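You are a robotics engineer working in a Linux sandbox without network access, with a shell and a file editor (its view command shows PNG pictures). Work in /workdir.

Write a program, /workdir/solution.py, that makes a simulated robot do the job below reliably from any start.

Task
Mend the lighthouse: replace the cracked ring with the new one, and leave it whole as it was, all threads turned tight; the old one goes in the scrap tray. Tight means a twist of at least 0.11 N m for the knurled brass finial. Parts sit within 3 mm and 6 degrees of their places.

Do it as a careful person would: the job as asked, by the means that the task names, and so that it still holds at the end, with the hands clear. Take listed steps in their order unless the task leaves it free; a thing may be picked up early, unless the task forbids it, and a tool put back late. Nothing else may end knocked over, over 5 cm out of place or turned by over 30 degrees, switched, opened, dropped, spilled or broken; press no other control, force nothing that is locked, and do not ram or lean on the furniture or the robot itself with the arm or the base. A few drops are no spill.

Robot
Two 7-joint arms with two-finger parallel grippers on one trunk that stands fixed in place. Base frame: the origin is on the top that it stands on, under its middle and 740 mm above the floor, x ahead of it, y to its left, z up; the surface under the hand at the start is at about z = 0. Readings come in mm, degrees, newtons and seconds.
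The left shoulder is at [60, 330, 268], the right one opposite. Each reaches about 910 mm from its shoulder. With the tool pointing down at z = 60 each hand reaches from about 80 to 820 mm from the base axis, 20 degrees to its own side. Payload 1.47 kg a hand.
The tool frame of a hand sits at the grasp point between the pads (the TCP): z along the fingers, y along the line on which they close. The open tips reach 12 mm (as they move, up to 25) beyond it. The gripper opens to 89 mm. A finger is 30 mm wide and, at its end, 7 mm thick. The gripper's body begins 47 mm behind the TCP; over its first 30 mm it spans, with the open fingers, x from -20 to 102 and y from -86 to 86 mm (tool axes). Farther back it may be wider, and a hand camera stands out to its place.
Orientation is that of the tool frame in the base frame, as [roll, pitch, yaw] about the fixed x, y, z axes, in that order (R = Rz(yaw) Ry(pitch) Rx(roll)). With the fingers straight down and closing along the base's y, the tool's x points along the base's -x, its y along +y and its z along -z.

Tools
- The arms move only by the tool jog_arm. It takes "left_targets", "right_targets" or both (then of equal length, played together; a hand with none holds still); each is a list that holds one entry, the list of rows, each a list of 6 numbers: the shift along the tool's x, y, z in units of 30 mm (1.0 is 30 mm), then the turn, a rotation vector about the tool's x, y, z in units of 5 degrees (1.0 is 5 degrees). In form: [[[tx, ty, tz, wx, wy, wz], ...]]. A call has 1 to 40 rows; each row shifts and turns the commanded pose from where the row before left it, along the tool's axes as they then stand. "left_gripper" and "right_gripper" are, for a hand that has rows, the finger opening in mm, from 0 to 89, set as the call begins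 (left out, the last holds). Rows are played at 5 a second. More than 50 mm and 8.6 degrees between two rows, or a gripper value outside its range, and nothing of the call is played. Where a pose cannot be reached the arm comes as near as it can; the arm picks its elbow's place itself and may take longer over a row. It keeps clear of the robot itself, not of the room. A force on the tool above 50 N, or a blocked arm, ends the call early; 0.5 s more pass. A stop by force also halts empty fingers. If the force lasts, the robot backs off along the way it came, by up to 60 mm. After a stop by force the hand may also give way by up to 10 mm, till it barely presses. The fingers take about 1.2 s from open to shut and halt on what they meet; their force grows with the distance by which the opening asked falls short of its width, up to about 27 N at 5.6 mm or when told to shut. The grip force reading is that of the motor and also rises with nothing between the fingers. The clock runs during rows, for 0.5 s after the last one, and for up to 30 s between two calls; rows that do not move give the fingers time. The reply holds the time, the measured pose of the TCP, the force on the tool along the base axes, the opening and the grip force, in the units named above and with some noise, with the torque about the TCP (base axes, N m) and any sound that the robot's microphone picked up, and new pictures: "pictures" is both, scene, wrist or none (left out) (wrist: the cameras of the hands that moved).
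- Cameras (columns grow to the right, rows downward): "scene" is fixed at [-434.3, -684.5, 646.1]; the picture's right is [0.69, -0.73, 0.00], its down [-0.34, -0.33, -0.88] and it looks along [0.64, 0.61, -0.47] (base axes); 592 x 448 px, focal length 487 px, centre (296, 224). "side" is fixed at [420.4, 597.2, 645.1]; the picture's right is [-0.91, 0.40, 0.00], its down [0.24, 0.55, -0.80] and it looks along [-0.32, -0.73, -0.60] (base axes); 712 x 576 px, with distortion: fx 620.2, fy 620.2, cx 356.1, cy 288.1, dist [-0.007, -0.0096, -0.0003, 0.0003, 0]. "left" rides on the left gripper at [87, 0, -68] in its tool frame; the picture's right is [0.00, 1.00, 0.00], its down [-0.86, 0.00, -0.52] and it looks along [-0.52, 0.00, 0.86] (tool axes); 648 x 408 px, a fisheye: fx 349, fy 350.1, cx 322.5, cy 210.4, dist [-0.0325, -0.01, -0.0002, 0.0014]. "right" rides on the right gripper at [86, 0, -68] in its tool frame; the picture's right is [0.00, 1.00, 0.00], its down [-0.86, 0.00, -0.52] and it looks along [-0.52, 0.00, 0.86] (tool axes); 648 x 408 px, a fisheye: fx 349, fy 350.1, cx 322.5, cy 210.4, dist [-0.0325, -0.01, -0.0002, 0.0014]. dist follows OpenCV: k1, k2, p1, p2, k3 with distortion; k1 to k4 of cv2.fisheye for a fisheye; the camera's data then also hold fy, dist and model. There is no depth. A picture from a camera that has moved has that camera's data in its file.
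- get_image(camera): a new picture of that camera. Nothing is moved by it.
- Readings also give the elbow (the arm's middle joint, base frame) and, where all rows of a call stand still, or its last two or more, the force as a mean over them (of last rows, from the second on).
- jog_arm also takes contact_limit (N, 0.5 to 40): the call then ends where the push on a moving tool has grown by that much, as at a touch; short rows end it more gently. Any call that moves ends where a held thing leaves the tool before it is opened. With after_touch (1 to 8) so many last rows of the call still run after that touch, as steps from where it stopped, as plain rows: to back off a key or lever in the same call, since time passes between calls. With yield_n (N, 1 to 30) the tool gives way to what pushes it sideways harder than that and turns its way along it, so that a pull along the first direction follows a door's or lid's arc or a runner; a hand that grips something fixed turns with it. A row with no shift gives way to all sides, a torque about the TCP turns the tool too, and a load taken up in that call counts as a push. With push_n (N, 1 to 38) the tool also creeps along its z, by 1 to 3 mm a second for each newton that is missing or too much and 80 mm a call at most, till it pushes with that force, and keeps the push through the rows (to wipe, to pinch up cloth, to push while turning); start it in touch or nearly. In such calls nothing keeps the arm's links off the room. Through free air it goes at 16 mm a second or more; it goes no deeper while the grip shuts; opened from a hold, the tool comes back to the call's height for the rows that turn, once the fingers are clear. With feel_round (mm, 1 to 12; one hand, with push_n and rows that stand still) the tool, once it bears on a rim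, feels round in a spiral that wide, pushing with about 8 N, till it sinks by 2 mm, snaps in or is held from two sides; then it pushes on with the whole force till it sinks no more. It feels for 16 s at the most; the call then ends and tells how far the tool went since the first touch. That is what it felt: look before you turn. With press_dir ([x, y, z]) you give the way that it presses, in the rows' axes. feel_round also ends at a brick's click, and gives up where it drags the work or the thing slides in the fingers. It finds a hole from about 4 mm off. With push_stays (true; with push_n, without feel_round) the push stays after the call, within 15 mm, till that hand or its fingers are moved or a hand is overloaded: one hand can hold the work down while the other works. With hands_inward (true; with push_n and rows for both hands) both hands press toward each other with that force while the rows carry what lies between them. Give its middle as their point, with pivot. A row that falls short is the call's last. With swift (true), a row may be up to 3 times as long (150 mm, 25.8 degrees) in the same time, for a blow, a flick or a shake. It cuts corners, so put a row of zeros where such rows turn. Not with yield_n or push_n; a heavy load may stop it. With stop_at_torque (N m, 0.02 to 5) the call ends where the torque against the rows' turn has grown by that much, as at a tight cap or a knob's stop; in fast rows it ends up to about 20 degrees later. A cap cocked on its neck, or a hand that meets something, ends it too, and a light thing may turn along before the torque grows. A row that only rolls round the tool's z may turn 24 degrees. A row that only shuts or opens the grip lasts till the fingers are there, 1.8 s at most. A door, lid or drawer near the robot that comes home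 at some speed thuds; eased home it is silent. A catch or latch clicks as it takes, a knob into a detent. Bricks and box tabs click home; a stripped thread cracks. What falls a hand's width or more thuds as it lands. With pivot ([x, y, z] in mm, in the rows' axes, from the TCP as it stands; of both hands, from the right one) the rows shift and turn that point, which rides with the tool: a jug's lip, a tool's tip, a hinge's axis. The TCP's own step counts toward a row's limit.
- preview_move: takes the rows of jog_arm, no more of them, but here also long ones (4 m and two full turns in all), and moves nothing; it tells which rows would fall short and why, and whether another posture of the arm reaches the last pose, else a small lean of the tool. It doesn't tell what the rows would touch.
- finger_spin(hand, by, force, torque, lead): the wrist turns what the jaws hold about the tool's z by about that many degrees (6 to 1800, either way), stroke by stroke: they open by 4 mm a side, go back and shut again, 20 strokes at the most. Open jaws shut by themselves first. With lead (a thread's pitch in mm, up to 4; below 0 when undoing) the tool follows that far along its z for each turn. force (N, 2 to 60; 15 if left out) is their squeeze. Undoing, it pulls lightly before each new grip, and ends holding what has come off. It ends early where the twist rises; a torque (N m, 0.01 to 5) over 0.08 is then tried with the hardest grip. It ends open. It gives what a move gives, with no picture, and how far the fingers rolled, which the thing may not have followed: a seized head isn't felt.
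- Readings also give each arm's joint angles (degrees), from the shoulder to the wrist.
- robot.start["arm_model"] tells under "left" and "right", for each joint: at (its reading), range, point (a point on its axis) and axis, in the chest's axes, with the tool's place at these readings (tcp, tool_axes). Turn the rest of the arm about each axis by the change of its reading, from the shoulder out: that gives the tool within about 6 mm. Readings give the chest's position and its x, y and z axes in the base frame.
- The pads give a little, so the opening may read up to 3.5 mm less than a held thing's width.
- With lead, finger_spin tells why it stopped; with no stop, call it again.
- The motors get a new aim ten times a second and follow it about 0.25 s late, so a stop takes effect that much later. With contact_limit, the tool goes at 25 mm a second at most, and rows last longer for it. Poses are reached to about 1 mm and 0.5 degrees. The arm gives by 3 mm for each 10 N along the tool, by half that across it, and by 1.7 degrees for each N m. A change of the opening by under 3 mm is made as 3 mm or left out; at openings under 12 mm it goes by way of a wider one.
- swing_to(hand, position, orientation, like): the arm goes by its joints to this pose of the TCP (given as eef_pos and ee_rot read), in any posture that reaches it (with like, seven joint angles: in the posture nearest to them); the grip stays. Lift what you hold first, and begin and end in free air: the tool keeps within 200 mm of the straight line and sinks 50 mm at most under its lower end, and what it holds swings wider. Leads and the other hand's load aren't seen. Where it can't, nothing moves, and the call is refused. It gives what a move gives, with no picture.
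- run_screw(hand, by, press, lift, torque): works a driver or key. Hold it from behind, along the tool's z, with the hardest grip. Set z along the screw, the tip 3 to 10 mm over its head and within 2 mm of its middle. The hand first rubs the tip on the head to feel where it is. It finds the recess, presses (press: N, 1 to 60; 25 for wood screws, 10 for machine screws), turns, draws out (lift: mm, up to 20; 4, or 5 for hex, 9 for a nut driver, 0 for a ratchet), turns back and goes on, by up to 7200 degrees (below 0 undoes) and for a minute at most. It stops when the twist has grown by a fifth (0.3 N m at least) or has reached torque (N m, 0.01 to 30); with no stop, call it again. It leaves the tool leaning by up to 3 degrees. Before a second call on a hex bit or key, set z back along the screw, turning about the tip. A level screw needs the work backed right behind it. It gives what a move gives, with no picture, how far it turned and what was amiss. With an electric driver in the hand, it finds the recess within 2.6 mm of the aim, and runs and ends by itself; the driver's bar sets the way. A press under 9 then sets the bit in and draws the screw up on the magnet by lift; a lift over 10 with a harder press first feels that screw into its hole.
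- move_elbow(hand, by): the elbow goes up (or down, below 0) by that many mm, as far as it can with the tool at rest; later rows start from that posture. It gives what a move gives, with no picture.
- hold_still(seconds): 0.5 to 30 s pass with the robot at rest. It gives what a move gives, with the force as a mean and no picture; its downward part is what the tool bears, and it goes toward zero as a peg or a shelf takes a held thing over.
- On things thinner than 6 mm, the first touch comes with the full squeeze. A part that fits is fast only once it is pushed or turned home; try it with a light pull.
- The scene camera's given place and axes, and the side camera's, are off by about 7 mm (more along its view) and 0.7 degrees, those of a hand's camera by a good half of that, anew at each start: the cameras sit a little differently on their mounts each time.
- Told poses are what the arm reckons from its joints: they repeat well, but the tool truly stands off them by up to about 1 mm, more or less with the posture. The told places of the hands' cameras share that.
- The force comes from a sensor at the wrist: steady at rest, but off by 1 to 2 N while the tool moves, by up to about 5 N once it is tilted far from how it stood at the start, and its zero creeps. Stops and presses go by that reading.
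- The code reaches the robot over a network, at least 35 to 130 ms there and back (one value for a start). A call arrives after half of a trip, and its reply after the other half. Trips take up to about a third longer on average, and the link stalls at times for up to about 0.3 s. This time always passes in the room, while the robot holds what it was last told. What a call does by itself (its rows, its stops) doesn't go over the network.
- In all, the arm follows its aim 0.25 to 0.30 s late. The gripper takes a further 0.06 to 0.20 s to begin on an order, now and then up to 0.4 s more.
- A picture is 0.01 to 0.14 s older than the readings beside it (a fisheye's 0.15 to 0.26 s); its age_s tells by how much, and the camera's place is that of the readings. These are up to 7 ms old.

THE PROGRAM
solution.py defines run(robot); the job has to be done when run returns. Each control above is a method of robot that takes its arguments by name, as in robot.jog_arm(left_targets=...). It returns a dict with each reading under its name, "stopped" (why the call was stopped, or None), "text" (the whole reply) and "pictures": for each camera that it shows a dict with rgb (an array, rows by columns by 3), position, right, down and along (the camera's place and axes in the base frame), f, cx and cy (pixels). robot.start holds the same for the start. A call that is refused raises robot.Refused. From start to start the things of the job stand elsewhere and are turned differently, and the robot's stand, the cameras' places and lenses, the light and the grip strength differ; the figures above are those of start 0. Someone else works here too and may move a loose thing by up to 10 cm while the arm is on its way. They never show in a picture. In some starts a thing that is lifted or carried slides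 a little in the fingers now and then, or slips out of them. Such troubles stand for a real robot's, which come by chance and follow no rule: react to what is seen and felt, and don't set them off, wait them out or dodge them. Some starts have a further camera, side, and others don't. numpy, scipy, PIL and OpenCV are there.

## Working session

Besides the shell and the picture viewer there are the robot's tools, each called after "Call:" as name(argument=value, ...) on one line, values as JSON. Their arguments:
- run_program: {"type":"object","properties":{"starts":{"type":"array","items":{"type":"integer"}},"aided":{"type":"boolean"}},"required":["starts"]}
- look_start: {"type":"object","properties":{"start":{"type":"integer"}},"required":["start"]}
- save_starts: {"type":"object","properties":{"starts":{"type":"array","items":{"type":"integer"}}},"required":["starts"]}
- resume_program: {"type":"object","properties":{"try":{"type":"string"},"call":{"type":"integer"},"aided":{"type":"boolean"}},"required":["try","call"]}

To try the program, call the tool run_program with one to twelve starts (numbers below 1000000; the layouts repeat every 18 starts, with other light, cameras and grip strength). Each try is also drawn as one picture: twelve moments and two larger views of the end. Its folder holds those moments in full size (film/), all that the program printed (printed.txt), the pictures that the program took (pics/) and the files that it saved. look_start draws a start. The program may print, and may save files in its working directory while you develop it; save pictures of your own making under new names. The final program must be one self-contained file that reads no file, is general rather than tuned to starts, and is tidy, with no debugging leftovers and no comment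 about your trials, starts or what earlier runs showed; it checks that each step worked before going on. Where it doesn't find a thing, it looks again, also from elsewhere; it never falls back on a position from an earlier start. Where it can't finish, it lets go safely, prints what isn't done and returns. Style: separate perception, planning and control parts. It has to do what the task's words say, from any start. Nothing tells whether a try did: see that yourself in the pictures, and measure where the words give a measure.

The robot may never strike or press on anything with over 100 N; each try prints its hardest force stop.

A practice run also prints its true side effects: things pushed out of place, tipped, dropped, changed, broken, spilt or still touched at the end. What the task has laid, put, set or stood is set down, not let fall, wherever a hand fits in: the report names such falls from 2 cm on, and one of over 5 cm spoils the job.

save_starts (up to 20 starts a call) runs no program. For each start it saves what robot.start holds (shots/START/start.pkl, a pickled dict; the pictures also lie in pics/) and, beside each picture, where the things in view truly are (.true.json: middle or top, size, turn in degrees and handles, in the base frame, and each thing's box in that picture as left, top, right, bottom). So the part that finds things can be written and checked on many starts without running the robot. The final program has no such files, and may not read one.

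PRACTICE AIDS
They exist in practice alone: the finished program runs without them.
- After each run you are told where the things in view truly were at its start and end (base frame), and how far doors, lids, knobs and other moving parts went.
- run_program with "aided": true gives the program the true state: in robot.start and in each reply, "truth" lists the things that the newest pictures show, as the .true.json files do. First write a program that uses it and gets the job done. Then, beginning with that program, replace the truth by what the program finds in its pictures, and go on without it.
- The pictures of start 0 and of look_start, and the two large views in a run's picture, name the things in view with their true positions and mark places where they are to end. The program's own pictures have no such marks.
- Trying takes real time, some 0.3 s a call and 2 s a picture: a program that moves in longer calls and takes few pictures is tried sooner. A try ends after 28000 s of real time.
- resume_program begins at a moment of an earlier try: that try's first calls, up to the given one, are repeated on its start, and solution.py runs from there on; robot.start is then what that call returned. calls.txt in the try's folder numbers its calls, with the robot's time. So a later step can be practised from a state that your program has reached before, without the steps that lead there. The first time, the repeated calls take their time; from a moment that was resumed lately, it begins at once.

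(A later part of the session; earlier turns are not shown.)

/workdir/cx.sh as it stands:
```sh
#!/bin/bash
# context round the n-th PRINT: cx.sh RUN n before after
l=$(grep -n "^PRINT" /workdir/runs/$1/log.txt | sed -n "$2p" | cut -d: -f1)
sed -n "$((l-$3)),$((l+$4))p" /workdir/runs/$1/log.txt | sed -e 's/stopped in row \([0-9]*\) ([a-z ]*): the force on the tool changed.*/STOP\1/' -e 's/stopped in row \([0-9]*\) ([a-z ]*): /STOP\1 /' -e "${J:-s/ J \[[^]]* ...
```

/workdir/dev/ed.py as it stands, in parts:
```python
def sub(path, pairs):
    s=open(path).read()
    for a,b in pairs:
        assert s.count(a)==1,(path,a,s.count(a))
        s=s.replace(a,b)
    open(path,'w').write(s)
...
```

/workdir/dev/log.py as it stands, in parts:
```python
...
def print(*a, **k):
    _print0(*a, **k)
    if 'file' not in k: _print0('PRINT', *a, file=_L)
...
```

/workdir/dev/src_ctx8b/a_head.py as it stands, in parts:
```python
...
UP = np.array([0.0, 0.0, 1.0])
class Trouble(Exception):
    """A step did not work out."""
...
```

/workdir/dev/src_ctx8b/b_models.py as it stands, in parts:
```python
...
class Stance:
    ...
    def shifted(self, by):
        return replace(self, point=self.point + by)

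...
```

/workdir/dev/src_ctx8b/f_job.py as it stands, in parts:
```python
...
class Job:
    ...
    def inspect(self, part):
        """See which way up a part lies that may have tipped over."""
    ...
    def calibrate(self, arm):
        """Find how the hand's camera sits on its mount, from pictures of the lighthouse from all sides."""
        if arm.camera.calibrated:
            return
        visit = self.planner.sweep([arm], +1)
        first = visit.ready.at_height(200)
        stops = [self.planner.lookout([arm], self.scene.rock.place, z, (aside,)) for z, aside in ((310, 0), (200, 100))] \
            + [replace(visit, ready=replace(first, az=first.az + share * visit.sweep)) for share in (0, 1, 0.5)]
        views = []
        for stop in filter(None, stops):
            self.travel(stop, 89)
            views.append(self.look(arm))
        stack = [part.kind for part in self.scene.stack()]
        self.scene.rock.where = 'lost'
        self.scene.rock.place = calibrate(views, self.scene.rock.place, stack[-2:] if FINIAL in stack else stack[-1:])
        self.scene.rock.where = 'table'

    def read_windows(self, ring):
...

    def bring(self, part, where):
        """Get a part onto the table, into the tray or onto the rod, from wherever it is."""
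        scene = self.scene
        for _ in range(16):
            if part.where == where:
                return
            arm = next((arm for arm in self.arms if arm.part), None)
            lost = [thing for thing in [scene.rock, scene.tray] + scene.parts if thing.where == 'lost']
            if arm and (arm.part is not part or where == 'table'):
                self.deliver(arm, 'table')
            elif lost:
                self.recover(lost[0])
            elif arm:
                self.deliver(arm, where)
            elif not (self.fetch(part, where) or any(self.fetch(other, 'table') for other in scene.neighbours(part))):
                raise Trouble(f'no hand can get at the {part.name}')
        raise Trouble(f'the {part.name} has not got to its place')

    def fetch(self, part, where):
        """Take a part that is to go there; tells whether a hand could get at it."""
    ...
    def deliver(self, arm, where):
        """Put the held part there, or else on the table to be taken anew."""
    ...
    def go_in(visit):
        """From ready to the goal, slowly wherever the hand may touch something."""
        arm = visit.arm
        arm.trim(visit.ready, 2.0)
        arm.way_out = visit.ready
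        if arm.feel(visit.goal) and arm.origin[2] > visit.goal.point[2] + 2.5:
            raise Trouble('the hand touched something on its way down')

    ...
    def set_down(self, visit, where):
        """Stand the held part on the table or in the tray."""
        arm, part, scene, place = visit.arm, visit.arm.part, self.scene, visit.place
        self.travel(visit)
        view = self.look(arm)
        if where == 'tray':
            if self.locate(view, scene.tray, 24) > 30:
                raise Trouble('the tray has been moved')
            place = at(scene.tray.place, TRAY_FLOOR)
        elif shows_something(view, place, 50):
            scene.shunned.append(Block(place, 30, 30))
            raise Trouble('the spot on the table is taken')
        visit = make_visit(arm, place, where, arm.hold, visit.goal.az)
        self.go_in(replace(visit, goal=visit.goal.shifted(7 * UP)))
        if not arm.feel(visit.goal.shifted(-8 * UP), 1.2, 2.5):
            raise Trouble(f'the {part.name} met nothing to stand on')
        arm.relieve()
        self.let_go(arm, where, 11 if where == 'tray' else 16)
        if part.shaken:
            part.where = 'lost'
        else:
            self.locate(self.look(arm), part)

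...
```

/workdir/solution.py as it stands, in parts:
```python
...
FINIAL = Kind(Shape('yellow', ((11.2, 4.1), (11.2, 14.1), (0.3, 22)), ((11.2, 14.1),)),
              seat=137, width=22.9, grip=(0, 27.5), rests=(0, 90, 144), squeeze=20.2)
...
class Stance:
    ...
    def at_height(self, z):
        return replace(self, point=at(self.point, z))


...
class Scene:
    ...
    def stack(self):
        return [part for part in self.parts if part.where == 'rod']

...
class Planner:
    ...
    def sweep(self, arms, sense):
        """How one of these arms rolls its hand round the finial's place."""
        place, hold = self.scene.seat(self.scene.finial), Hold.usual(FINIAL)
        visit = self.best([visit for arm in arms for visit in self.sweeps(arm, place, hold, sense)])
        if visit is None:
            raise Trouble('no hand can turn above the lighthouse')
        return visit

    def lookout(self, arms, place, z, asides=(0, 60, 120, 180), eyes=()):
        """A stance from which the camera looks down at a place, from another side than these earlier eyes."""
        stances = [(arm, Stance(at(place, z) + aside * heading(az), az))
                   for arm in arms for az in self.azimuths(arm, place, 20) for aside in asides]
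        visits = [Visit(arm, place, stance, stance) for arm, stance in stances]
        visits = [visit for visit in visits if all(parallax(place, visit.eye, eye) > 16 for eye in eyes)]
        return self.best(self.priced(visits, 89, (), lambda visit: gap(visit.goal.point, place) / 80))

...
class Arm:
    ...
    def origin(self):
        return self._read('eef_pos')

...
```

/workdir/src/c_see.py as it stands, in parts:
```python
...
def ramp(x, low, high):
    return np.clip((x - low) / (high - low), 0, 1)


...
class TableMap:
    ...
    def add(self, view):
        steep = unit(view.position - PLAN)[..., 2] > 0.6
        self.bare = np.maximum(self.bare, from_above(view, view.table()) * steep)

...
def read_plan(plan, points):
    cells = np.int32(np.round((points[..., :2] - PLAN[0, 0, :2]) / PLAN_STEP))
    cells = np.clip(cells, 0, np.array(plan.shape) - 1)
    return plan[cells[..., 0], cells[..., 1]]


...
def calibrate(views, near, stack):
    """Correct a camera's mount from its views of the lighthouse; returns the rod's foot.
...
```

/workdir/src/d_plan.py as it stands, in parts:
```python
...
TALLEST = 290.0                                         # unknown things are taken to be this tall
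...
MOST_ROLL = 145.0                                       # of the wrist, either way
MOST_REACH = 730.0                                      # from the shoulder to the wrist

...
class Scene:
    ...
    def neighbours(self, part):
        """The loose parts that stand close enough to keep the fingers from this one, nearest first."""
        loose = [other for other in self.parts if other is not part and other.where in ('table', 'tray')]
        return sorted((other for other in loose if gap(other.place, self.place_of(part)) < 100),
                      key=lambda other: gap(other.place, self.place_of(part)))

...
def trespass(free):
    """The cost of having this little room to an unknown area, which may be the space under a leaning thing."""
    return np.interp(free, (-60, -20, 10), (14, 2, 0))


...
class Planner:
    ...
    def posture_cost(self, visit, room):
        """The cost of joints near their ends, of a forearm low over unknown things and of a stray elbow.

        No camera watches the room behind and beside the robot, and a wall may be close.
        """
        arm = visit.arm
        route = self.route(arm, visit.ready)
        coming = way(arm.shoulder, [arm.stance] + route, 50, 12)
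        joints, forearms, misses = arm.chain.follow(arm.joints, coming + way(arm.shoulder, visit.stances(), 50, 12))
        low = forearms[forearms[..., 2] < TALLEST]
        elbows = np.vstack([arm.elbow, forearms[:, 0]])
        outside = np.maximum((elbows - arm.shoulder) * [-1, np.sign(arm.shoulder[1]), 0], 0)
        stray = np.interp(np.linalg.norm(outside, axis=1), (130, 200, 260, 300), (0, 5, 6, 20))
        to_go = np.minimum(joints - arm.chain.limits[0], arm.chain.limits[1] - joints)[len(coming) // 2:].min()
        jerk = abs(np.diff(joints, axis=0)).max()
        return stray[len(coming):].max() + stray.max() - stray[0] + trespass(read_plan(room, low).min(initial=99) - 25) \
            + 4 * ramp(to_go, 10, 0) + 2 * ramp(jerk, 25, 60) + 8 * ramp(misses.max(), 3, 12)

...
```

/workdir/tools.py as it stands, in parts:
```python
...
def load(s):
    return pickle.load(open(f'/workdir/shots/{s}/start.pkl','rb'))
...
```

```bash
cd /workdir && W=170 ./cx.sh 035_start162 3 24 50
```

```text
248 441.4 l feel<set_down [112.9,155.4,33.9] [-29.8,157.5] F [1.3,0.2,0.9] op 51.9 27.2 E [6,3] STOP9
249 442.5 l wait<relieve<set_down<deliver [112.8,155.5,33.9] [-29.8,157.5] F [1.1,0.2,0.9] op 51.9 27.2 E [6,3] 
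250 443.6 l relieve<set_down<deliver [112.8,155.6,34.6] [-29.8,157.5] F [1.4,0.3,-0.4] op 51.9 27.4 E [7,3] 
251 444.8 l set_fingers<let_go<set_down [112.8,155.6,34.6] [-29.8,157.5] F [1.4,0.5,0.7] op 63.1 0.0 E [7,3] 
252 446.3 l go<come_out [162.2,135.5,125.6] [-29.8,157.5] F [1.0,0.6,0.5] op 63.1 0.1 E [-13,41] 
PIC 35 look<set_down<deliver
   fit red [105.4 158.8   4. ] 0.88 moved 0.7 err [-0.6 -0.2  0. ] tilt 0 yaw 169.0
STEP 6 bring new ring rod after call 254
   plan pick 527 0.4s ['l [94. -7.] roll -100 tilt -30 sw 0.0 c 4.9+0.0','l [ 138. -149.] roll -10 tilt -30 sw 0.0 c 0.0+0.0'] 0
   plan best<lookout<close_views<read_windows 41 0.4s ['l [94. -7.] roll 60 tilt 0 sw 0.0 c 1.1+0.0'] 0
258 455.8 l go<travel [156.5,-36.7,130.6] [0.0,-24.3] F [0.9,0.3,0.8] op 88.8 0.1 E [-64,-25] 
PIC 36 look<close_views<read_windows
   fit red [ 92.4 -13.1   0. ] 0.92 moved 5.9 err [-0.6 -0.1  0. ] tilt 0 yaw -164.0
   windows 16.418250632906602 0.432 0.007
   windows 16.418250632906602 0.432 0.007
   plan pick 471 0.3s ['l [ 92. -13.] roll -80 tilt -30 sw 0.0 c 4.7+0.0','l [ 138. -149.] roll -10 tilt -30 sw 0.0 c 0.0+0.0'] 0
263 463.4 l go<travel [152.4,3.5,120.2] [-30.0,-164.5] F [0.6,0.4,0.6] op 72.8 0.0 E [4,-9] 
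PIC 37 look<take
   fit red [ 92.7 -12.8   0. ] 0.83 moved 0.4 err [-0.3  0.2  0. ] tilt 0 yaw -164.0
266 469.9 l feel<go_in [100.4,-10.4,28.8] [-30.1,-164.8] F [0.8,0.0,0.6] op 72.8 0.1 E [31,-76] 
PIC 38 look<take
   fit red [ 85.2 -20.8   0. ] 0.00 moved 11.0 err [-93.8   9.2   0. ] tilt 0 yaw -165.0
269 472.2 l go<trim [100.4,-10.3,29.8] [-30.1,-164.8] F [1.1,0.3,0.8] op 72.8 0.0 E [31,-75] 
270 474.1 l set_fingers<shut_on<take [100.4,-10.3,29.7] [-30.1,-164.8] F [0.9,0.3,0.7] op 0.0 17.0 E [31,-75] 
PRINT Trying again: the fingers missed the new ring.
271 475.9 l set_fingers<back_off [100.4,-10.3,29.6] [-30.1,-164.8] F [0.9,0.3,0.8] op 36.0 0.0 E [31,-75] 
272 477.4 l go<come_out [151.7,3.6,120.8] [-30.1,-164.7] F [0.9,0.3,0.1] op 36.0 0.0 E [3,-9] 
   plan best<lookout<find<recover 112 0.2s ['l [163. -13.] roll 0 tilt 0 sw 0.0 c 0.0+0.0'] 0
274 481.6 l go<travel [162.8,-12.8,345.4] [-0.1,-73.2] F [0.3,0.1,0.0] op 88.8 0.0 E [-101,30] 
275 482.6 l lift_elbow<travel<find<recover [162.6,-12.7,345.4] [-0.1,-73.2] F [1.1,-0.1,0.3] op 88.8 0.0 E [-79,42] 
PIC 39 look<find<recover
   fit red [178.1 -29.7   0. ] 0.89 moved 6.1 err [-0.9  0.3  0. ] tilt 0 yaw -165.0
   fit red [180.  -32.1   0. ] 0.63 moved 9.0 lean 97.6 to 106 err [ 1.  -2.1  0. ] tilt 0 yaw -165.0
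   fit red [176.7 -33.7   0. ] 0.65 moved 9.7 lean 180 to -0 err [-2.3 -3.7  0. ] tilt 0 yaw -165.0
   fit red [104.3 161.3   0. ] 0.88 moved 17.7 err [-1.7  2.3 -4. ] tilt 0 yaw 169.0
   fit red [107.5 154.7   0. ] 0.80 moved 10.7 lean 97.6 to 121 err [ 1.5 -4.3 -4. ] tilt 0 yaw 169.0
   fit red [106.  156.9   0. ] 0.85 moved 13.0 lean 180 to -0 err [ 0.  -2.1 -4. ] tilt 0 yaw 169.0
279 488.4 l go<rest [399.3,359.4,399.7] [-0.1,5.0] F [0.6,0.1,0.3] op 88.8 0.0 E [-76,15] 
   plan best<lookout<find<recover 91 0.3s ['r [178. -30.] roll 0 tilt 0 sw 0.0 c 0.1+0.0'] 0.5
281 491.9 r go<travel [177.8,-29.9,344.4] [-0.2,68.7] F [-0.1,0.0,0.5] op 88.8 0.1 E [-72,-80] 
282 492.8 r lift_elbow<travel<find<recover [178.0,-30.0,344.5] [-0.2,68.7] F [-0.1,0.2,0.4] op 88.8 0.0 E [-72,-80] 
PIC 40 look<find<recover
   fit red [178.2 -30.2   0. ] 0.85 moved 6.1 err [-0.8 -0.2  0. ] tilt 0 yaw -165.0
   fit red [178.4 -26.6   0. ] 0.65 moved 9.5 lean 97.6 to 292 err [-0.6  3.4  0. ] tilt 0 yaw -165.0
   fit red [180.9 -27.    0. ] 0.68 moved 9.1 lean 180 to -0 err [1.9 3.  0. ] tilt 0 yaw -165.0
   plan best<lookout<inspect<recover 58 0.2s ['r [178. -30.] roll 0 tilt 0 sw 0.0 c 0.5+0.0'] 0
   plan best<lookout<close_views<inspect 29 0.1s ['r [178. -30.] roll 0 tilt 0 sw 0.0 c 0.5+0.0'] 0
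287 497.3 r go<travel [191.9,1.7,120.8] [-0.1,68.2] F [0.0,0.1,0.5] op 88.8 0.0 E [-21,-2] 
PIC 41 look<close_views<inspect<recover
   plan best<lookout<close_views<inspect 23 0.1s ['r [178. -30.] roll -40 tilt 0 sw 0.0 c 0.6+0.0'] 0
291 501.0 r go<travel [209.3,-13.3,119.3] [0.3,28.7] F [0.0,-0.1,0.2] op 88.8 0.0 E [-28,-2] 
PIC 42 look<close_views<inspect<recover
   plan best<lookout<close_views<inspect 19 0.1s ['r [178. -30.] roll 40 tilt 0 sw 0.0 c 0.6+0.0'] 0
295 505.7 r go<travel [166.8,2.8,120.5] [0.1,108.5] F [0.1,0.2,0.7] op 88.8 0.0 E [-19,-10] 
PIC 43 look<close_views<inspect<recover
   fit red [178.7 -30.5   0. ] 0.90 moved 0.6 err [-0.3 -0.5  0. ] tilt 0 yaw -165.0
   fit red [177.8 -22.1   0. ] 0.44 moved 8.1 lean 97.6 to 273 err [-1.2  7.9  0. ] tilt 0 yaw -165.0
   fit red [179.8 -26.4   0. ] 0.55 moved 4.1 lean 180 to -0 err [0.8 3.6 0. ] tilt 0 yaw -165.0
299 513.4 r go<rest [398.3,-360.7,399.2] [0.3,-5.3] F [0.0,-0.1,0.2] op 88.8 0.0 E [-75,-37] 
300 514.2 r lift_elbow<rest<make_way_for<can_do [398.3,-360.4,399.0] [0.3,-5.2] F [0.0,0.1,0.1] op 88.8 0.1 E [-75,-37] 
   plan pick 1870 0.5s ['l [179. -30.] roll -50 tilt -30 sw 0.0 c 0.5+0.4','l [ 138. -149.] roll -60 tilt -30 sw 0.0 c 0.4+0.0'] 0.5
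   plan best<lookout<close_views<read_windows 60 0.2s ['r [179. -30.] roll 0 tilt 0 sw 0.0 c 0.5+0.0'] 0.5
304 519.3 r go<travel [192.0,0.8,128.2] [0.1,68.3] F [0.0,-0.1,0.3] op 88.8 0.1 E [-25,-4] 
PIC 44 look<close_views<read_windows
   fit red [178.6 -30.4   0. ] 0.89 moved 0.1 err [-0.4 -0.4  0. ] tilt 0 yaw -165.0
   windows 15.273904446131478 0.18 0.0
   windows 15.273904446131478 0.18 0.0
308 526.1 r go<rest [399.4,-358.5,401.1] [0.0,-4.8] F [0.2,0.1,0.4] op 88.8 0.0 E [-75,-35] 
309 527.0 r lift_elbow<rest<make_way_for<can_do [399.4,-358.5,401.0] [0.0,-4.8] F [0.1,-0.1,0.3] op 88.8 0.1 E [-75,-35] 
   plan pick 1869 0.7s ['l [179. -30.] roll -60 tilt -30 sw 0.0 c 0.6+0.0','l [ 138. -149.] roll -60 tilt -30 sw 0.0 c 0.4+0.0'] 0.5
312 532.2 l go<travel [218.6,13.8,121.4] [-30.1,-131.9] F [1.0,0.4,0.5] op 72.8 0.1 E [13,33] 
PIC 45 look<take
   fit red [178.2 -29.8   0. ] 0.84 moved 0.7 err [-0.8  0.2  0. ] tilt 0 yaw -165.0
315 534.5 l go<trim [219.0,16.3,120.3] [-30.1,-131.9] F [1.2,0.0,0.7] op 72.8 0.2 E [12,34] 
316 539.8 l feel<go_in [183.7,-24.1,29.9] [-30.1,-131.9] F [0.7,0.4,0.4] op 72.8 0.0 E [29,-80] 
```

```bash
cd /workdir && cat dev/ed.py && (time python3 dev/k4.py dev/k4_a.pkl) 2>&1 | tail -5
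python3 - <<'EOF'
import sys; sys.path.insert(0,'dev')
from ed import sub
sub('f_job', """            elif not (self.fetch(part, where) or any(self.fetch(other, 'table') for other in scene.neighbours(part))):
                raise Trouble(f'no hand can get at the {part.name}')
        raise Trouble(f'the {part.name} has not got to its place')
""", """            elif not self.fetch(part, where):
                self.make_room(part)
        raise Trouble(f'the {part.name} has not got to its place')

    def make_room(self, part):
        \"\"\"Move away one of the loose parts that keep the fingers from this one, which may have leant on it.\"\"\"
        if not any(self.fetch(other, 'table') for other in self.scene.neighbours(part)):
            raise Trouble(f'no hand can get at the {part.name}')
        self.deliver(self.holding(), 'table')
        if part.shaken:
            self.inspect(part)
""")
sub('f_job', """            arm = next((arm for arm in self.arms if arm.part), None)
""", """            arm = self.holding()
""")
sub('f_job', """    def bring(self, part, where):
""", """    def holding(self):
        \"\"\"The arm that holds a part, or None.\"\"\"
        return next((arm for arm in self.arms if arm.part), None)

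    def bring(self, part, where):
""")
sub('f_job', """        self.go_in(replace(visit, goal=visit.goal.shifted(7 * UP)))
""", """        self.go_in(replace(visit, goal=visit.goal.shifted((15 if part.shaken else 7) * UP)))
""")
sub('d_plan', """        low = forearms[forearms[..., 2] < TALLEST]
""", """        low = forearms[forearms[..., 2] - FOREARM < TALLEST]
""")
sub('d_plan', """        return stray[len(coming):].max() + stray.max() - stray[0] + trespass(read_plan(room, low).min(initial=99) - 25) \\
""", """        return stray[len(coming):].max() + stray.max() - stray[0] \\
            + trespass(read_plan(room, low).min(initial=99) - FOREARM) \\
""")
sub('d_plan', """MOST_REACH = 730.0 """, """FOREARM = 50.0                                          # half its thickness
MOST_REACH = 730.0 """)
EOF
sed -n 1,14p src/d_plan.py
```

```text
def sub(path, pairs):
    s=open(path).read()
    for a,b in pairs:
        assert s.count(a)==1,(path,a,s.count(a))
        s=s.replace(a,b)
    open(path,'w').write(s)
def between(path,a,b,new):
    s=open(path).read(); i=s.index(a); j=s.index(b,i) if b else len(s)
    open(path,'w').write(s[:i]+new+s[j:])
(array([139, 142, 194, 195, 197, 198, 200, 209, 225, 245, 345]), array([ 2,  1, 17, 13, 12, 11, 40, 26,  1, 38, 19]))

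real	2m57.184s
user	4m18.274s
sys	0m53.316s
# ======================================================================================
# Planning
# ======================================================================================

LOW_WAY, HIGH_WAY, REST_HEIGHT = 225.0, 345.0, 400.0    # heights of the TCP on its way
TALLEST = 290.0                                         # unknown things are taken to be this tall
FREE_ROUND = 540.0                                      # farther from the robot they may be walls
MOST_ROLL = 145.0                                       # of the wrist, either way
MOST_REACH = 730.0                                      # from the shoulder to the wrist


@dataclass(eq=False)
class Thing:
    """What is known of a thing: where is 'rod', 'table', 'tray', 'hand' or 'lost'."""Traceback (most recent call last):
  File "<stdin>", line 3, in <module>
TypeError: sub() takes 2 positional arguments but 3 were given
```

```bash
cd /workdir && python3 - <<'EOF'
import sys; sys.path.insert(0,'dev')
from ed import sub
sub('src/f_job.py', [("""            elif not (self.fetch(part, where) or any(self.fetch(other, 'table') for other in scene.neighbours(part))):
                raise Trouble(f'no hand can get at the {part.name}')
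        raise Trouble(f'the {part.name} has not got to its place')
""", """            elif not self.fetch(part, where):
                self.make_room(part)
        raise Trouble(f'the {part.name} has not got to its place')

    def make_room(self, part):
        \"\"\"Move away one of the loose parts that keep the fingers from this one, which may have leant on it.\"\"\"
        if not any(self.fetch(other, 'table') for other in self.scene.neighbours(part)):
            raise Trouble(f'no hand can get at the {part.name}')
        self.deliver(self.holding(), 'table')
        if part.shaken:
            self.inspect(part)
"""),("""            arm = next((arm for arm in self.arms if arm.part), None)
""", """            arm = self.holding()
"""),("""    def bring(self, part, where):
""", """    def holding(self):
        \"\"\"The arm that holds a part, or None.\"\"\"
        return next((arm for arm in self.arms if arm.part), None)

    def bring(self, part, where):
"""),("""        self.go_in(replace(visit, goal=visit.goal.shifted(7 * UP)))
""", """        self.go_in(replace(visit, goal=visit.goal.shifted((15 if part.shaken else 7) * UP)))
""")])
sub('src/d_plan.py', [("""        low = forearms[forearms[..., 2] < TALLEST]
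""", """        low = forearms[forearms[..., 2] - FOREARM < TALLEST]
"""),("""        return stray[len(coming):].max() + stray.max() - stray[0] + trespass(read_plan(room, low).min(initial=99) - 25) \\
""", """        return stray[len(coming):].max() + stray.max() - stray[0] \\
            + trespass(read_plan(room, low).min(initial=99) - FOREARM) \\
"""),("""MOST_REACH = 730.0 """, """FOREARM = 50.0                                          # half its thickness
MOST_REACH = 730.0 """)])
EOF
python3 dev/k4.py dev/k4_b.pkl; python3 - <<'EOF'
import pickle
a=pickle.load(open('/workdir/dev/k4_a.pkl','rb')); b=pickle.load(open('/workdir/dev/k4_b.pkl','rb'))
for x,y in zip(a,b):
    if x[2:5]!=y[2:5]: print(x,'->',y[2:])
EOF
```

```text
(array([139, 142, 194, 195, 197, 198, 200, 209, 225, 245, 345]), array([ 2,  1, 17, 13, 12, 11, 40, 26,  1, 38, 19]))
('029_start129', 6, 'l-120/-30/0@198,83', 'l-26/-30/0@238,-49', 345, np.float64(2.8), np.float64(5.1)) -> ('l-120/-30/0@198,83', 'l-116/-30/0@238,-49', 345, np.float64(2.8), np.float64(7.3))
('029_start123', 6, 'l-120/-30/0@140,69', 'l-30/-30/0@190,-100', 345, np.float64(1.3), np.float64(0.4)) -> ('l-120/-30/0@140,69', 'l-120/-30/0@190,-100', 345, np.float64(1.3), np.float64(1.3))
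('029_start125', 6, 'l-70/-30/0@243,72', 'l-60/-30/0@242,-49', 345, np.float64(2.0), np.float64(2.5)) -> ('l-70/-30/0@243,72', 'l30/-30/0@242,-49', 345, np.float64(2.0), np.float64(0.3))
('030_start131', 7, 'l50/0/0@310,-41', 'l67/0/0@189,-101', 245, np.float64(0.7), np.float64(1.3)) -> ('r-50/0/0@310,-41', 'r0/0/0@329,-81', 245, np.float64(0.5), np.float64(5.4))
('030_start140', 6, 'l-120/-30/0@127,67', 'l-33/-30/0@191,-100', 345, np.float64(1.7), np.float64(0.2)) -> ('l-120/-30/0@127,67', 'l-123/-30/0@191,-100', 345, np.float64(1.7), np.float64(1.3))
```

```bash
cd /workdir && python3 - <<'EOF'
import sys; sys.path.insert(0,'dev')
from ed import sub
sub('src/d_plan.py', [("""        low = forearms[forearms[..., 2] - FOREARM < TALLEST]
""", """        sag = 50 * ramp(abs(visit.goal.tilt), 30, 55)      # of the wrist's motor, while the hand leans far over
        low = forearms[forearms[..., 2] - sag < TALLEST]
"""),("""            + trespass(read_plan(room, low).min(initial=99) - FOREARM) \\
""", """            + trespass(read_plan(room, low).min(initial=99) - 25 - sag / 2) \\
"""),("""FOREARM = 50.0                                          # half its thickness
""", "")])
EOF
awk 'length>120 {print FILENAME": "FNR": "length": "$0}' src/*.py; python3 -m pyflakes --version; python3 -m pycodestyle --version; which flake8 ruff pylint vulture
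```

```text
src/c_see.py: 84: 122:             + ramp(self.origin[2], 260, 200) * np.exp(-((x - self.origin[0]) ** 2 + (y - self.origin[1]) ** 2) / 120 ** 2)
src/f_job.py: 220: 122:         stops = [self.planner.lookout([arm], self.scene.rock.place, z, (aside,)) for z, aside in ((310, 0), (200, 100))] \
python3.13: No module named pyflakes
python3.13: No module named pycodestyle
which: no flake8 in (/usr/local/sbin:/usr/local/bin:/usr/sbin:/usr/bin:/sbin:/bin)
which: no ruff in (/usr/local/sbin:/usr/local/bin:/usr/sbin:/usr/bin:/sbin:/bin)
which: no pylint in (/usr/local/sbin:/usr/local/bin:/usr/sbin:/usr/bin:/sbin:/bin)
which: no vulture in (/usr/local/sbin:/usr/local/bin:/usr/sbin:/usr/bin:/sbin:/bin)
```

```bash
cd /workdir && python3 - <<'EOF'
import sys; sys.path.insert(0,'dev')
from ed import sub
sub('src/c_see.py', [("""        likely = np.exp(-((x - 210) / 170) ** 2 - (y / 260) ** 2) \\
            + ramp(self.origin[2], 260, 200) * np.exp(-((x - self.origin[0]) ** 2 + (y - self.origin[1]) ** 2) / 120 ** 2)
""", """        in_front = np.exp(-((x - 210) / 170) ** 2 - (y / 260) ** 2)
        below = np.exp(-((x - self.origin[0]) ** 2 + (y - self.origin[1]) ** 2) / 120 ** 2)
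        likely = in_front + ramp(self.origin[2], 260, 200) * below
""")])
sub('src/f_job.py', [("""        visit = self.planner.sweep([arm], +1)
        first = visit.ready.at_height(200)
        stops = [self.planner.lookout([arm], self.scene.rock.place, z, (aside,)) for z, aside in ((310, 0), (200, 100))] \\
""", """        rock, visit = self.scene.rock, self.planner.sweep([arm], +1)
        first = visit.ready.at_height(200)
        stops = [self.planner.lookout([arm], rock.place, z, (aside,)) for z, aside in ((310, 0), (200, 100))] \\
"""),("""        self.scene.rock.where = 'lost'
        self.scene.rock.place = calibrate(views, self.scene.rock.place, stack[-2:] if FINIAL in stack else stack[-1:])
        self.scene.rock.where = 'table'
""", """        rock.where = 'lost'       # it is searched for anew if the pictures do not bear it out
        rock.place = calibrate(views, rock.place, stack[-2:] if FINIAL in stack else stack[-1:])
        rock.where = 'table'
""")])
EOF
./build.sh && python3 - <<'EOF'
import ast,collections,re
src=open('/workdir/solution.py').read(); t=ast.parse(src)
names=collections.Counter(re.findall(r'[A-Za-z_]\w*',src))
defs=set()
for n in ast.walk(t):
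    if isinstance(n,(ast.FunctionDef,ast.ClassDef)): defs.add(n.name)
    if isinstance(n,ast.Name) and isinstance(n.ctx,ast.Store): defs.add(n.id)
    if isinstance(n,ast.Attribute) and isinstance(n.ctx,ast.Store): defs.add(n.attr)
    if isinstance(n,ast.alias): defs.add(n.asname or n.name)
print('once:',[d for d in defs if names[d]<2])
loads={n.id for n in ast.walk(t) if isinstance(n,ast.Name) and isinstance(n.ctx,ast.Load)}|{n.attr for n in ast.walk(t) if isinstance(n,ast.Attribute) and isinstance(n.ctx,ast.Load)}
print('never loaded:',[d for d in defs if d not in loads])
for f in ast.walk(t):
    if isinstance(f,ast.FunctionDef):
        used={n.id for n in ast.walk(f) if isinstance(n,ast.Name) and isinstance(n.ctx,ast.Load)}
        st={n.id for n in ast.walk(f) if isinstance(n,ast.Name) and isinstance(n.ctx,ast.Store)}|{a.arg for a in f.args.args}
        u=[x for x in st-used if x not in('self','_')]
        if u: print(f.name,u)
print(max(map(len,src.split('\n'))), src.count('\n'))
EOF
cat build.sh; ./build.sh log; rm -rf dev/src_ctx9a; cp -r src dev/src_ctx9a; df -h /workdir | tail -1
```

```text
1939 lines
once: ['run']
never loaded: ['_', '__init__', 'run']
119 1938
#!/bin/bash
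cd /workdir
python3 - "$@" <<'P'
import glob,sys
s='\n\n\n'.join(open(f).read().strip('\n') for f in sorted(glob.glob('src/[a-z]_*.py')))+'\n'
for extra in sys.argv[1:]: s+=open(f'dev/{extra}.py').read()
open('solution.py','w').write(s)
compile(s,'solution.py','exec')
print(len(s.split('\n')),'lines')
P
2035 lines
/dev/vda        252G  6.2G   76G   8% /
```

Call:
run_program(starts=[164,165,166,167,168,169,170,171,172,173,174,175], aided=true)

```text
start 164: the program ran to its end; ended at 686 s after 371 calls; force stops 0; side effects: none; picture: runs/036_start164/film.png
truly, at the start (base frame, mm): new ring middle [103.0, 112.0, 15.0], turned 68.0 degrees; railed gallery middle [219.0, 134.0, 92.0], turned 45.0 degrees; lighthouse lantern middle [219.0, 134.0, 103.0], turned 45.0 degrees; lighthouse roof middle [219.0, 134.0, 127.0], turned 45.0 degrees; knurled brass finial middle [219.0, 134.0, 148.0], turned 45.0 degrees; cracked ring middle [219.0, 134.0, 67.0], turned 45.0 degrees; mayak scrap top [107.0, -166.0, 4.0], turned 65.0 degrees; leaflet middle [378.0, 495.0, 133.0], turned 50.0 degrees; lighthouse rock middle [219.0, 134.0, 73.0], turned 45.0 degrees
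truly, at the end (base frame, mm): new ring middle [220.0, 135.0, 67.0], turned 46.0 degrees; railed gallery middle [219.0, 135.0, 92.0], turned 45.0 degrees; lighthouse lantern middle [220.0, 134.0, 103.0], turned 45.0 degrees; lighthouse roof middle [220.0, 134.0, 127.0], turned 45.0 degrees; knurled brass finial middle [219.0, 134.0, 148.0], turned 40.0 degrees; cracked ring middle [108.0, -165.0, 19.0], turned -180.0 degrees; mayak scrap top [107.0, -166.0, 4.0], turned 65.0 degrees; leaflet middle [378.0, 495.0, 133.0], turned 50.0 degrees
The finial bore a twist of 0.15 N m.
Trying again: the scrap tray is not where it was.
The lighthouse is mended.
calls 371 pics 50 real 933

start 165: the program ran to its end; ended at 695 s after 374 calls; force stops 0; side effects: none; picture: runs/036_start165/film.png
truly, at the start (base frame, mm): new ring middle [198.0, 76.0, 15.0], turned -116.0 degrees; railed gallery middle [240.0, -50.0, 92.0], turned -90.0 degrees; lighthouse lantern middle [240.0, -50.0, 103.0], turned -90.0 degrees; lighthouse roof middle [240.0, -50.0, 127.0], turned -90.0 degrees; knurled brass finial middle [240.0, -50.0, 148.0], turned -90.0 degrees; cracked ring middle [240.0, -50.0, 67.0], turned -90.0 degrees; mayak scrap top [194.0, 274.0, 4.0], turned -105.0 degrees; leaflet middle [468.0, -180.0, 133.0], turned -99.0 degrees; lighthouse rock middle [240.0, -50.0, 73.0], turned -90.0 degrees; scrap tray middle [194.0, 274.0, 13.0], turned -105.0 degrees
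truly, at the end (base frame, mm): new ring middle [239.0, -50.0, 67.0], turned 180.0 degrees; railed gallery middle [240.0, -49.0, 92.0], turned -90.0 degrees; lighthouse lantern middle [240.0, -49.0, 103.0], turned -90.0 degrees; lighthouse roof middle [240.0, -49.0, 127.0], turned -91.0 degrees; knurled brass finial middle [240.0, -50.0, 148.0], turned -100.0 degrees; cracked ring middle [194.0, 274.0, 19.0], turned 70.0 degrees; mayak scrap top [194.0, 274.0, 4.0], turned -105.0 degrees; leaflet middle [468.0, -180.0, 133.0], turned -99.0 degrees; glue bottle middle [645.0, 350.0, 60.0], turned -90.0 degrees
The finial bore a twist of 0.15 N m.
The lighthouse is mended.
calls 374 pics 48 real 915

start 166: the program ran to its end; ended at 744 s after 393 calls; force stops 0; side effects: none; picture: runs/036_start166/film.png
truly, at the start (base frame, mm): new ring middle [293.0, 54.0, 15.0], turned -179.0 degrees; railed gallery middle [240.0, -50.0, 92.0], turned -90.0 degrees; lighthouse lantern middle [240.0, -50.0, 103.0], turned -90.0 degrees; lighthouse roof middle [240.0, -50.0, 127.0], turned -90.0 degrees; knurled brass finial middle [240.0, -50.0, 148.0], turned -90.0 degrees; cracked ring middle [240.0, -50.0, 67.0], turned -90.0 degrees; mayak scrap top [154.0, 159.0, 4.0], turned -113.0 degrees; leaflet middle [508.0, -346.0, 133.0], turned -77.0 degrees; lighthouse rock middle [240.0, -50.0, 73.0], turned -90.0 degrees; scrap tray middle [154.0, 159.0, 13.0], turned -113.0 degrees
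truly, at the end (base frame, mm): new ring middle [240.0, -51.0, 67.0], turned -180.0 degrees; railed gallery middle [239.0, -51.0, 92.0], turned -90.0 degrees; lighthouse lantern middle [239.0, -50.0, 103.0], turned -91.0 degrees; lighthouse roof middle [240.0, -51.0, 127.0], turned -90.0 degrees; knurled brass finial middle [240.0, -50.0, 148.0], turned -58.0 degrees; cracked ring middle [154.0, 159.0, 19.0], turned -176.0 degrees; mayak scrap top [154.0, 159.0, 4.0], turned -113.0 degrees; leaflet middle [508.0, -346.0, 133.0], turned -77.0 degrees; glue bottle middle [645.0, 350.0, 60.0], turned -90.0 degrees
Trying again: the finial has left the fingers.
The finial bore a twist of 0.15 N m.
The lighthouse is mended.
calls 393 pics 49 real 1012

start 167: the program ran to its end; ended at 883 s after 458 calls; force stops 0; side effects: none; picture: runs/036_start167/film.png
truly, at the start (base frame, mm): new ring middle [246.0, 26.0, 15.0], turned 131.0 degrees; railed gallery middle [190.0, -100.0, 92.0], turned -90.0 degrees; lighthouse lantern middle [190.0, -100.0, 103.0], turned -90.0 degrees; lighthouse roof middle [190.0, -100.0, 127.0], turned -90.0 degrees; knurled brass finial middle [190.0, -100.0, 148.0], turned -90.0 degrees; cracked ring middle [190.0, -100.0, 67.0], turned -90.0 degrees; mayak scrap top [206.0, 245.0, 4.0], turned -118.0 degrees; leaflet middle [467.0, -394.0, 133.0], turned -90.0 degrees; lighthouse rock middle [190.0, -100.0, 73.0], turned -90.0 degrees
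truly, at the end (base frame, mm): new ring middle [190.0, -99.0, 67.0], turned 90.0 degrees; railed gallery middle [191.0, -100.0, 92.0], turned -89.0 degrees; lighthouse lantern middle [190.0, -101.0, 103.0], turned -87.0 degrees; lighthouse roof middle [189.0, -100.0, 127.0], turned -89.0 degrees; knurled brass finial middle [190.0, -100.0, 148.0], turned 121.0 degrees; cracked ring middle [206.0, 245.0, 19.0], turned 55.0 degrees; mayak scrap top [206.0, 245.0, 4.0], turned -118.0 degrees; leaflet middle [467.0, -394.0, 133.0], turned -90.0 degrees; glue bottle middle [595.0, 300.0, 60.0], turned -90.0 degrees; paint pot middle [585.0, 400.0, 26.0], turned -60.0 degrees
Trying again: the new ring has left the fingers.
The finial bore a twist of 0.15 N m.
The lighthouse is mended.
calls 458 pics 60 real 1176

start 168: the program ran to its end; ended at 977 s after 482 calls; force stops 0; side effects: none; picture: runs/036_start168/film.png
truly, at the start (base frame, mm): new ring middle [270.0, 378.0, 15.0], turned 126.0 degrees; railed gallery middle [240.0, 250.0, 92.0], turned -90.0 degrees; lighthouse lantern middle [240.0, 250.0, 103.0], turned -90.0 degrees; lighthouse roof middle [240.0, 250.0, 127.0], turned -90.0 degrees; knurled brass finial middle [240.0, 250.0, 148.0], turned -90.0 degrees; cracked ring middle [240.0, 250.0, 67.0], turned -90.0 degrees; mayak scrap top [210.0, 540.0, 4.0], turned -85.0 degrees; leaflet middle [467.0, -3.0, 133.0], turned -78.0 degrees; lighthouse rock middle [240.0, 250.0, 73.0], turned -90.0 degrees; scrap tray middle [210.0, 540.0, 13.0], turned -85.0 degrees
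truly, at the end (base frame, mm): new ring middle [239.0, 251.0, 67.0], turned -4.0 degrees; railed gallery middle [239.0, 251.0, 92.0], turned -97.0 degrees; lighthouse lantern middle [239.0, 251.0, 103.0], turned -95.0 degrees; lighthouse roof middle [238.0, 250.0, 127.0], turned -96.0 degrees; knurled brass finial middle [239.0, 250.0, 148.0], turned -95.0 degrees; cracked ring middle [211.0, 540.0, 19.0], turned -151.0 degrees; mayak scrap top [210.0, 540.0, 4.0], turned -85.0 degrees; scrap tray middle [210.0, 540.0, 13.0], turned -85.0 degrees
Trying again: the new ring is not where it was.
The finial bore a twist of 0.15 N m.
The lighthouse is mended.
calls 482 pics 67 real 1226

start 169: the program ran to its end; ended at 767 s after 414 calls; force stops 0; side effects: none; picture: runs/036_start169/film.png
truly, at the start (base frame, mm): new ring middle [232.0, 6.0, 15.0], turned -165.0 degrees; railed gallery middle [140.0, -50.0, 92.0], turned -90.0 degrees; lighthouse lantern middle [140.0, -50.0, 103.0], turned -90.0 degrees; lighthouse roof middle [140.0, -50.0, 127.0], turned -90.0 degrees; knurled brass finial middle [140.0, -50.0, 148.0], turned -90.0 degrees; cracked ring middle [140.0, -50.0, 67.0], turned -90.0 degrees; mayak scrap top [101.0, 191.0, 4.0], turned -96.0 degrees; leaflet middle [461.0, -195.0, 133.0], turned -94.0 degrees; glue bottle middle [545.0, 350.0, 60.0], turned -90.0 degrees; scrap tray middle [101.0, 191.0, 13.0], turned -96.0 degrees; lighthouse rock middle [140.0, -50.0, 73.0], turned -90.0 degrees
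truly, at the end (base frame, mm): new ring middle [141.0, -50.0, 67.0], turned 180.0 degrees; railed gallery middle [140.0, -51.0, 92.0], turned -90.0 degrees; lighthouse lantern middle [140.0, -51.0, 103.0], turned -90.0 degrees; lighthouse roof middle [140.0, -50.0, 127.0], turned -90.0 degrees; knurled brass finial middle [140.0, -50.0, 148.0], turned 81.0 degrees; cracked ring middle [101.0, 191.0, 19.0], turned -136.0 degrees; mayak scrap top [101.0, 191.0, 4.0], turned -96.0 degrees; leaflet middle [461.0, -195.0, 133.0], turned -94.0 degrees; glue bottle middle [545.0, 350.0, 60.0], turned -90.0 degrees; paint pot middle [535.0, 450.0, 26.0], turned -60.0 degrees
The finial bore a twist of 0.15 N m.
Trying again: the scrap tray is not where it was.
Trying again: the scrap tray is not where it was.
Trying again: the scrap tray is not where it was.
Trying again: the scrap tray is not where it was.
Trying again: the scrap tray is not where it was.
Trying again: the scrap tray is not where it was.
The lighthouse is mended.
calls 414 pics 54 real 1042

start 170: the program ran to its end; ended at 874 s after 464 calls; force stops 0; side effects: none; picture: runs/036_start170/film.png
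truly, at the start (base frame, mm): new ring middle [184.0, 237.0, 15.0], turned -43.0 degrees; railed gallery middle [240.0, 150.0, 92.0], turned -90.0 degrees; lighthouse lantern middle [240.0, 150.0, 103.0], turned -90.0 degrees; lighthouse roof middle [240.0, 150.0, 127.0], turned -90.0 degrees; knurled brass finial middle [240.0, 150.0, 148.0], turned -90.0 degrees; cracked ring middle [240.0, 150.0, 67.0], turned -90.0 degrees; mayak scrap top [175.0, 476.0, 4.0], turned -85.0 degrees; glue bottle middle [645.0, 550.0, 60.0], turned -90.0 degrees; scrap tray middle [175.0, 476.0, 13.0], turned -85.0 degrees; lighthouse rock middle [240.0, 150.0, 73.0], turned -90.0 degrees; leaflet middle [534.0, -88.0, 133.0], turned -98.0 degrees; paint pot middle [635.0, 650.0, 26.0], turned -60.0 degrees
truly, at the end (base frame, mm): new ring middle [240.0, 150.0, 67.0], turned -179.0 degrees; railed gallery middle [240.0, 150.0, 92.0], turned -89.0 degrees; lighthouse lantern middle [240.0, 150.0, 103.0], turned -89.0 degrees; lighthouse roof middle [239.0, 150.0, 127.0], turned -87.0 degrees; knurled brass finial middle [240.0, 150.0, 148.0], turned 78.0 degrees; cracked ring middle [176.0, 476.0, 19.0], turned -19.0 degrees; mayak scrap top [175.0, 476.0, 4.0], turned -85.0 degrees; leaflet middle [534.0, -88.0, 133.0], turned -98.0 degrees
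The finial bore a twist of 0.15 N m.
The lighthouse is mended.
calls 464 pics 64 real 1128

start 171: the program ran to its end; ended at 739 s after 387 calls; force stops 0; side effects: none; picture: runs/036_start171/film.png
truly, at the start (base frame, mm): new ring middle [124.0, 21.0, 15.0], turned 125.0 degrees; railed gallery middle [190.0, -100.0, 92.0], turned -90.0 degrees; lighthouse lantern middle [190.0, -100.0, 103.0], turned -90.0 degrees; lighthouse roof middle [190.0, -100.0, 127.0], turned -90.0 degrees; knurled brass finial middle [190.0, -100.0, 148.0], turned -90.0 degrees; cracked ring middle [190.0, -100.0, 67.0], turned -90.0 degrees; mayak scrap top [250.0, 236.0, 4.0], turned -119.0 degrees; leaflet middle [456.0, -409.0, 133.0], turned -104.0 degrees; scrap tray middle [250.0, 236.0, 13.0], turned -119.0 degrees; lighthouse rock middle [190.0, -100.0, 73.0], turned -90.0 degrees; glue bottle middle [595.0, 300.0, 60.0], turned -90.0 degrees
truly, at the end (base frame, mm): new ring middle [190.0, -101.0, 67.0], turned -180.0 degrees; railed gallery middle [190.0, -101.0, 92.0], turned -86.0 degrees; lighthouse lantern middle [191.0, -100.0, 103.0], turned -89.0 degrees; lighthouse roof middle [190.0, -100.0, 127.0], turned -89.0 degrees; knurled brass finial middle [190.0, -100.0, 148.0], turned 83.0 degrees; cracked ring middle [251.0, 236.0, 19.0], turned -162.0 degrees; mayak scrap top [250.0, 236.0, 4.0], turned -119.0 degrees; leaflet middle [456.0, -409.0, 133.0], turned -104.0 degrees; glue bottle middle [595.0, 300.0, 60.0], turned -90.0 degrees; paint pot middle [585.0, 400.0, 26.0], turned -60.0 degrees; scrap tray middle [250.0, 236.0, 13.0], turned -119.0 degrees
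The finial bore a twist of 0.15 N m.
The lighthouse is mended.
calls 387 pics 48 real 1010

start 172: the program ran to its end; ended at 705 s after 376 calls; force stops 0; side effects: none; picture: runs/036_start172/film.png
truly, at the start (base frame, mm): new ring middle [244.0, 142.0, 15.0], turned 5.0 degrees; railed gallery middle [290.0, 276.0, 92.0], turned 45.0 degrees; lighthouse lantern middle [290.0, 276.0, 103.0], turned 45.0 degrees; lighthouse roof middle [290.0, 276.0, 127.0], turned 45.0 degrees; knurled brass finial middle [290.0, 276.0, 148.0], turned 45.0 degrees; cracked ring middle [290.0, 276.0, 67.0], turned 45.0 degrees; mayak scrap top [70.0, 156.0, 4.0], turned 27.0 degrees; leaflet middle [381.0, 675.0, 133.0], turned 60.0 degrees; lighthouse rock middle [290.0, 276.0, 73.0], turned 45.0 degrees
truly, at the end (base frame, mm): new ring middle [290.0, 276.0, 67.0], turned 135.0 degrees; railed gallery middle [290.0, 276.0, 92.0], turned 44.0 degrees; lighthouse lantern middle [290.0, 276.0, 103.0], turned 44.0 degrees; lighthouse roof middle [290.0, 275.0, 127.0], turned 45.0 degrees; knurled brass finial middle [290.0, 275.0, 148.0], turned -141.0 degrees; cracked ring middle [71.0, 156.0, 19.0], turned 94.0 degrees; mayak scrap top [70.0, 156.0, 4.0], turned 27.0 degrees; leaflet middle [381.0, 675.0, 133.0], turned 60.0 degrees
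The finial bore a twist of 0.15 N m.
The lighthouse is mended.
calls 376 pics 46 real 996

start 173: the program ran to its end; ended at 699 s after 365 calls; force stops 0; side effects: none; picture: runs/036_start173/film.png
truly, at the start (base frame, mm): new ring middle [267.0, 54.0, 15.0], turned 136.0 degrees; railed gallery middle [240.0, -50.0, 92.0], turned -90.0 degrees; lighthouse lantern middle [240.0, -50.0, 103.0], turned -90.0 degrees; lighthouse roof middle [240.0, -50.0, 127.0], turned -90.0 degrees; knurled brass finial middle [240.0, -50.0, 148.0], turned -90.0 degrees; cracked ring middle [240.0, -50.0, 67.0], turned -90.0 degrees; mayak scrap top [134.0, 123.0, 4.0], turned -108.0 degrees; leaflet middle [471.0, -277.0, 133.0], turned -99.0 degrees; lighthouse rock middle [240.0, -50.0, 73.0], turned -90.0 degrees; scrap tray middle [134.0, 123.0, 13.0], turned -108.0 degrees
truly, at the end (base frame, mm): new ring middle [240.0, -50.0, 67.0], turned 90.0 degrees; railed gallery middle [241.0, -51.0, 92.0], turned -90.0 degrees; lighthouse lantern middle [241.0, -50.0, 103.0], turned -91.0 degrees; lighthouse roof middle [240.0, -50.0, 127.0], turned -90.0 degrees; knurled brass finial middle [240.0, -50.0, 148.0], turned 84.0 degrees; cracked ring middle [134.0, 123.0, 19.0], turned -175.0 degrees; mayak scrap top [134.0, 123.0, 4.0], turned -108.0 degrees; leaflet middle [471.0, -277.0, 133.0], turned -99.0 degrees; glue bottle middle [645.0, 350.0, 60.0], turned -90.0 degrees
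The finial bore a twist of 0.15 N m.
The lighthouse is mended.
calls 365 pics 48 real 954

start 174: the program ran to its end; ended at 792 s after 399 calls; force stops 0; side effects: none; picture: runs/036_start174/film.png
truly, at the start (base frame, mm): new ring middle [142.0, 13.0, 15.0], turned -152.0 degrees; railed gallery middle [190.0, -100.0, 92.0], turned -90.0 degrees; lighthouse lantern middle [190.0, -100.0, 103.0], turned -90.0 degrees; lighthouse roof middle [190.0, -100.0, 127.0], turned -90.0 degrees; knurled brass finial middle [190.0, -100.0, 148.0], turned -90.0 degrees; cracked ring middle [190.0, -100.0, 67.0], turned -90.0 degrees; mayak scrap top [288.0, 227.0, 4.0], turned -96.0 degrees; leaflet middle [513.0, -259.0, 133.0], turned -79.0 degrees; scrap tray middle [288.0, 227.0, 13.0], turned -96.0 degrees; lighthouse rock middle [190.0, -100.0, 73.0], turned -90.0 degrees; glue bottle middle [595.0, 300.0, 60.0], turned -90.0 degrees
truly, at the end (base frame, mm): new ring middle [190.0, -101.0, 67.0], turned 0.0 degrees; railed gallery middle [190.0, -101.0, 92.0], turned -86.0 degrees; lighthouse lantern middle [190.0, -100.0, 103.0], turned -87.0 degrees; lighthouse roof middle [190.0, -101.0, 127.0], turned -89.0 degrees; knurled brass finial middle [190.0, -100.0, 148.0], turned 73.0 degrees; cracked ring middle [288.0, 226.0, 19.0], turned 47.0 degrees; mayak scrap top [288.0, 227.0, 4.0], turned -96.0 degrees; leaflet middle [513.0, -259.0, 133.0], turned -79.0 degrees; glue bottle middle [595.0, 300.0, 60.0], turned -90.0 degrees; paint pot middle [585.0, 400.0, 26.0], turned -60.0 degrees; scrap tray middle [288.0, 227.0, 13.0], turned -96.0 degrees
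The finial bore a twist of 0.15 N m.
The lighthouse is mended.
calls 399 pics 52 real 1035

start 175: the program ran to its end; ended at 723 s after 368 calls; force stops 0; side effects: none; picture: runs/036_start175/film.png
truly, at the start (base frame, mm): new ring middle [106.0, 68.0, 15.0], turned -168.0 degrees; railed gallery middle [190.0, -50.0, 92.0], turned -90.0 degrees; lighthouse lantern middle [190.0, -50.0, 103.0], turned -90.0 degrees; lighthouse roof middle [190.0, -50.0, 127.0], turned -90.0 degrees; knurled brass finial middle [190.0, -50.0, 148.0], turned -90.0 degrees; cracked ring middle [190.0, -50.0, 67.0], turned -90.0 degrees; mayak scrap top [266.0, 168.0, 4.0], turned -59.0 degrees; leaflet middle [491.0, -230.0, 133.0], turned -108.0 degrees; lighthouse rock middle [190.0, -50.0, 73.0], turned -90.0 degrees; scrap tray middle [266.0, 168.0, 13.0], turned -59.0 degrees
truly, at the end (base frame, mm): new ring middle [190.0, -51.0, 67.0], turned -91.0 degrees; railed gallery middle [190.0, -50.0, 92.0], turned -90.0 degrees; lighthouse lantern middle [190.0, -50.0, 103.0], turned -85.0 degrees; lighthouse roof middle [191.0, -50.0, 127.0], turned -90.0 degrees; knurled brass finial middle [190.0, -50.0, 148.0], turned -103.0 degrees; cracked ring middle [266.0, 167.0, 19.0], turned -128.0 degrees; mayak scrap top [266.0, 168.0, 4.0], turned -59.0 degrees; leaflet middle [491.0, -230.0, 133.0], turned -108.0 degrees; glue bottle middle [595.0, 350.0, 60.0], turned -90.0 degrees; paint pot middle [585.0, 450.0, 26.0], turned -60.0 degrees
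The finial bore a twist of 0.15 N m.
The lighthouse is mended.
calls 368 pics 49 real 976
```

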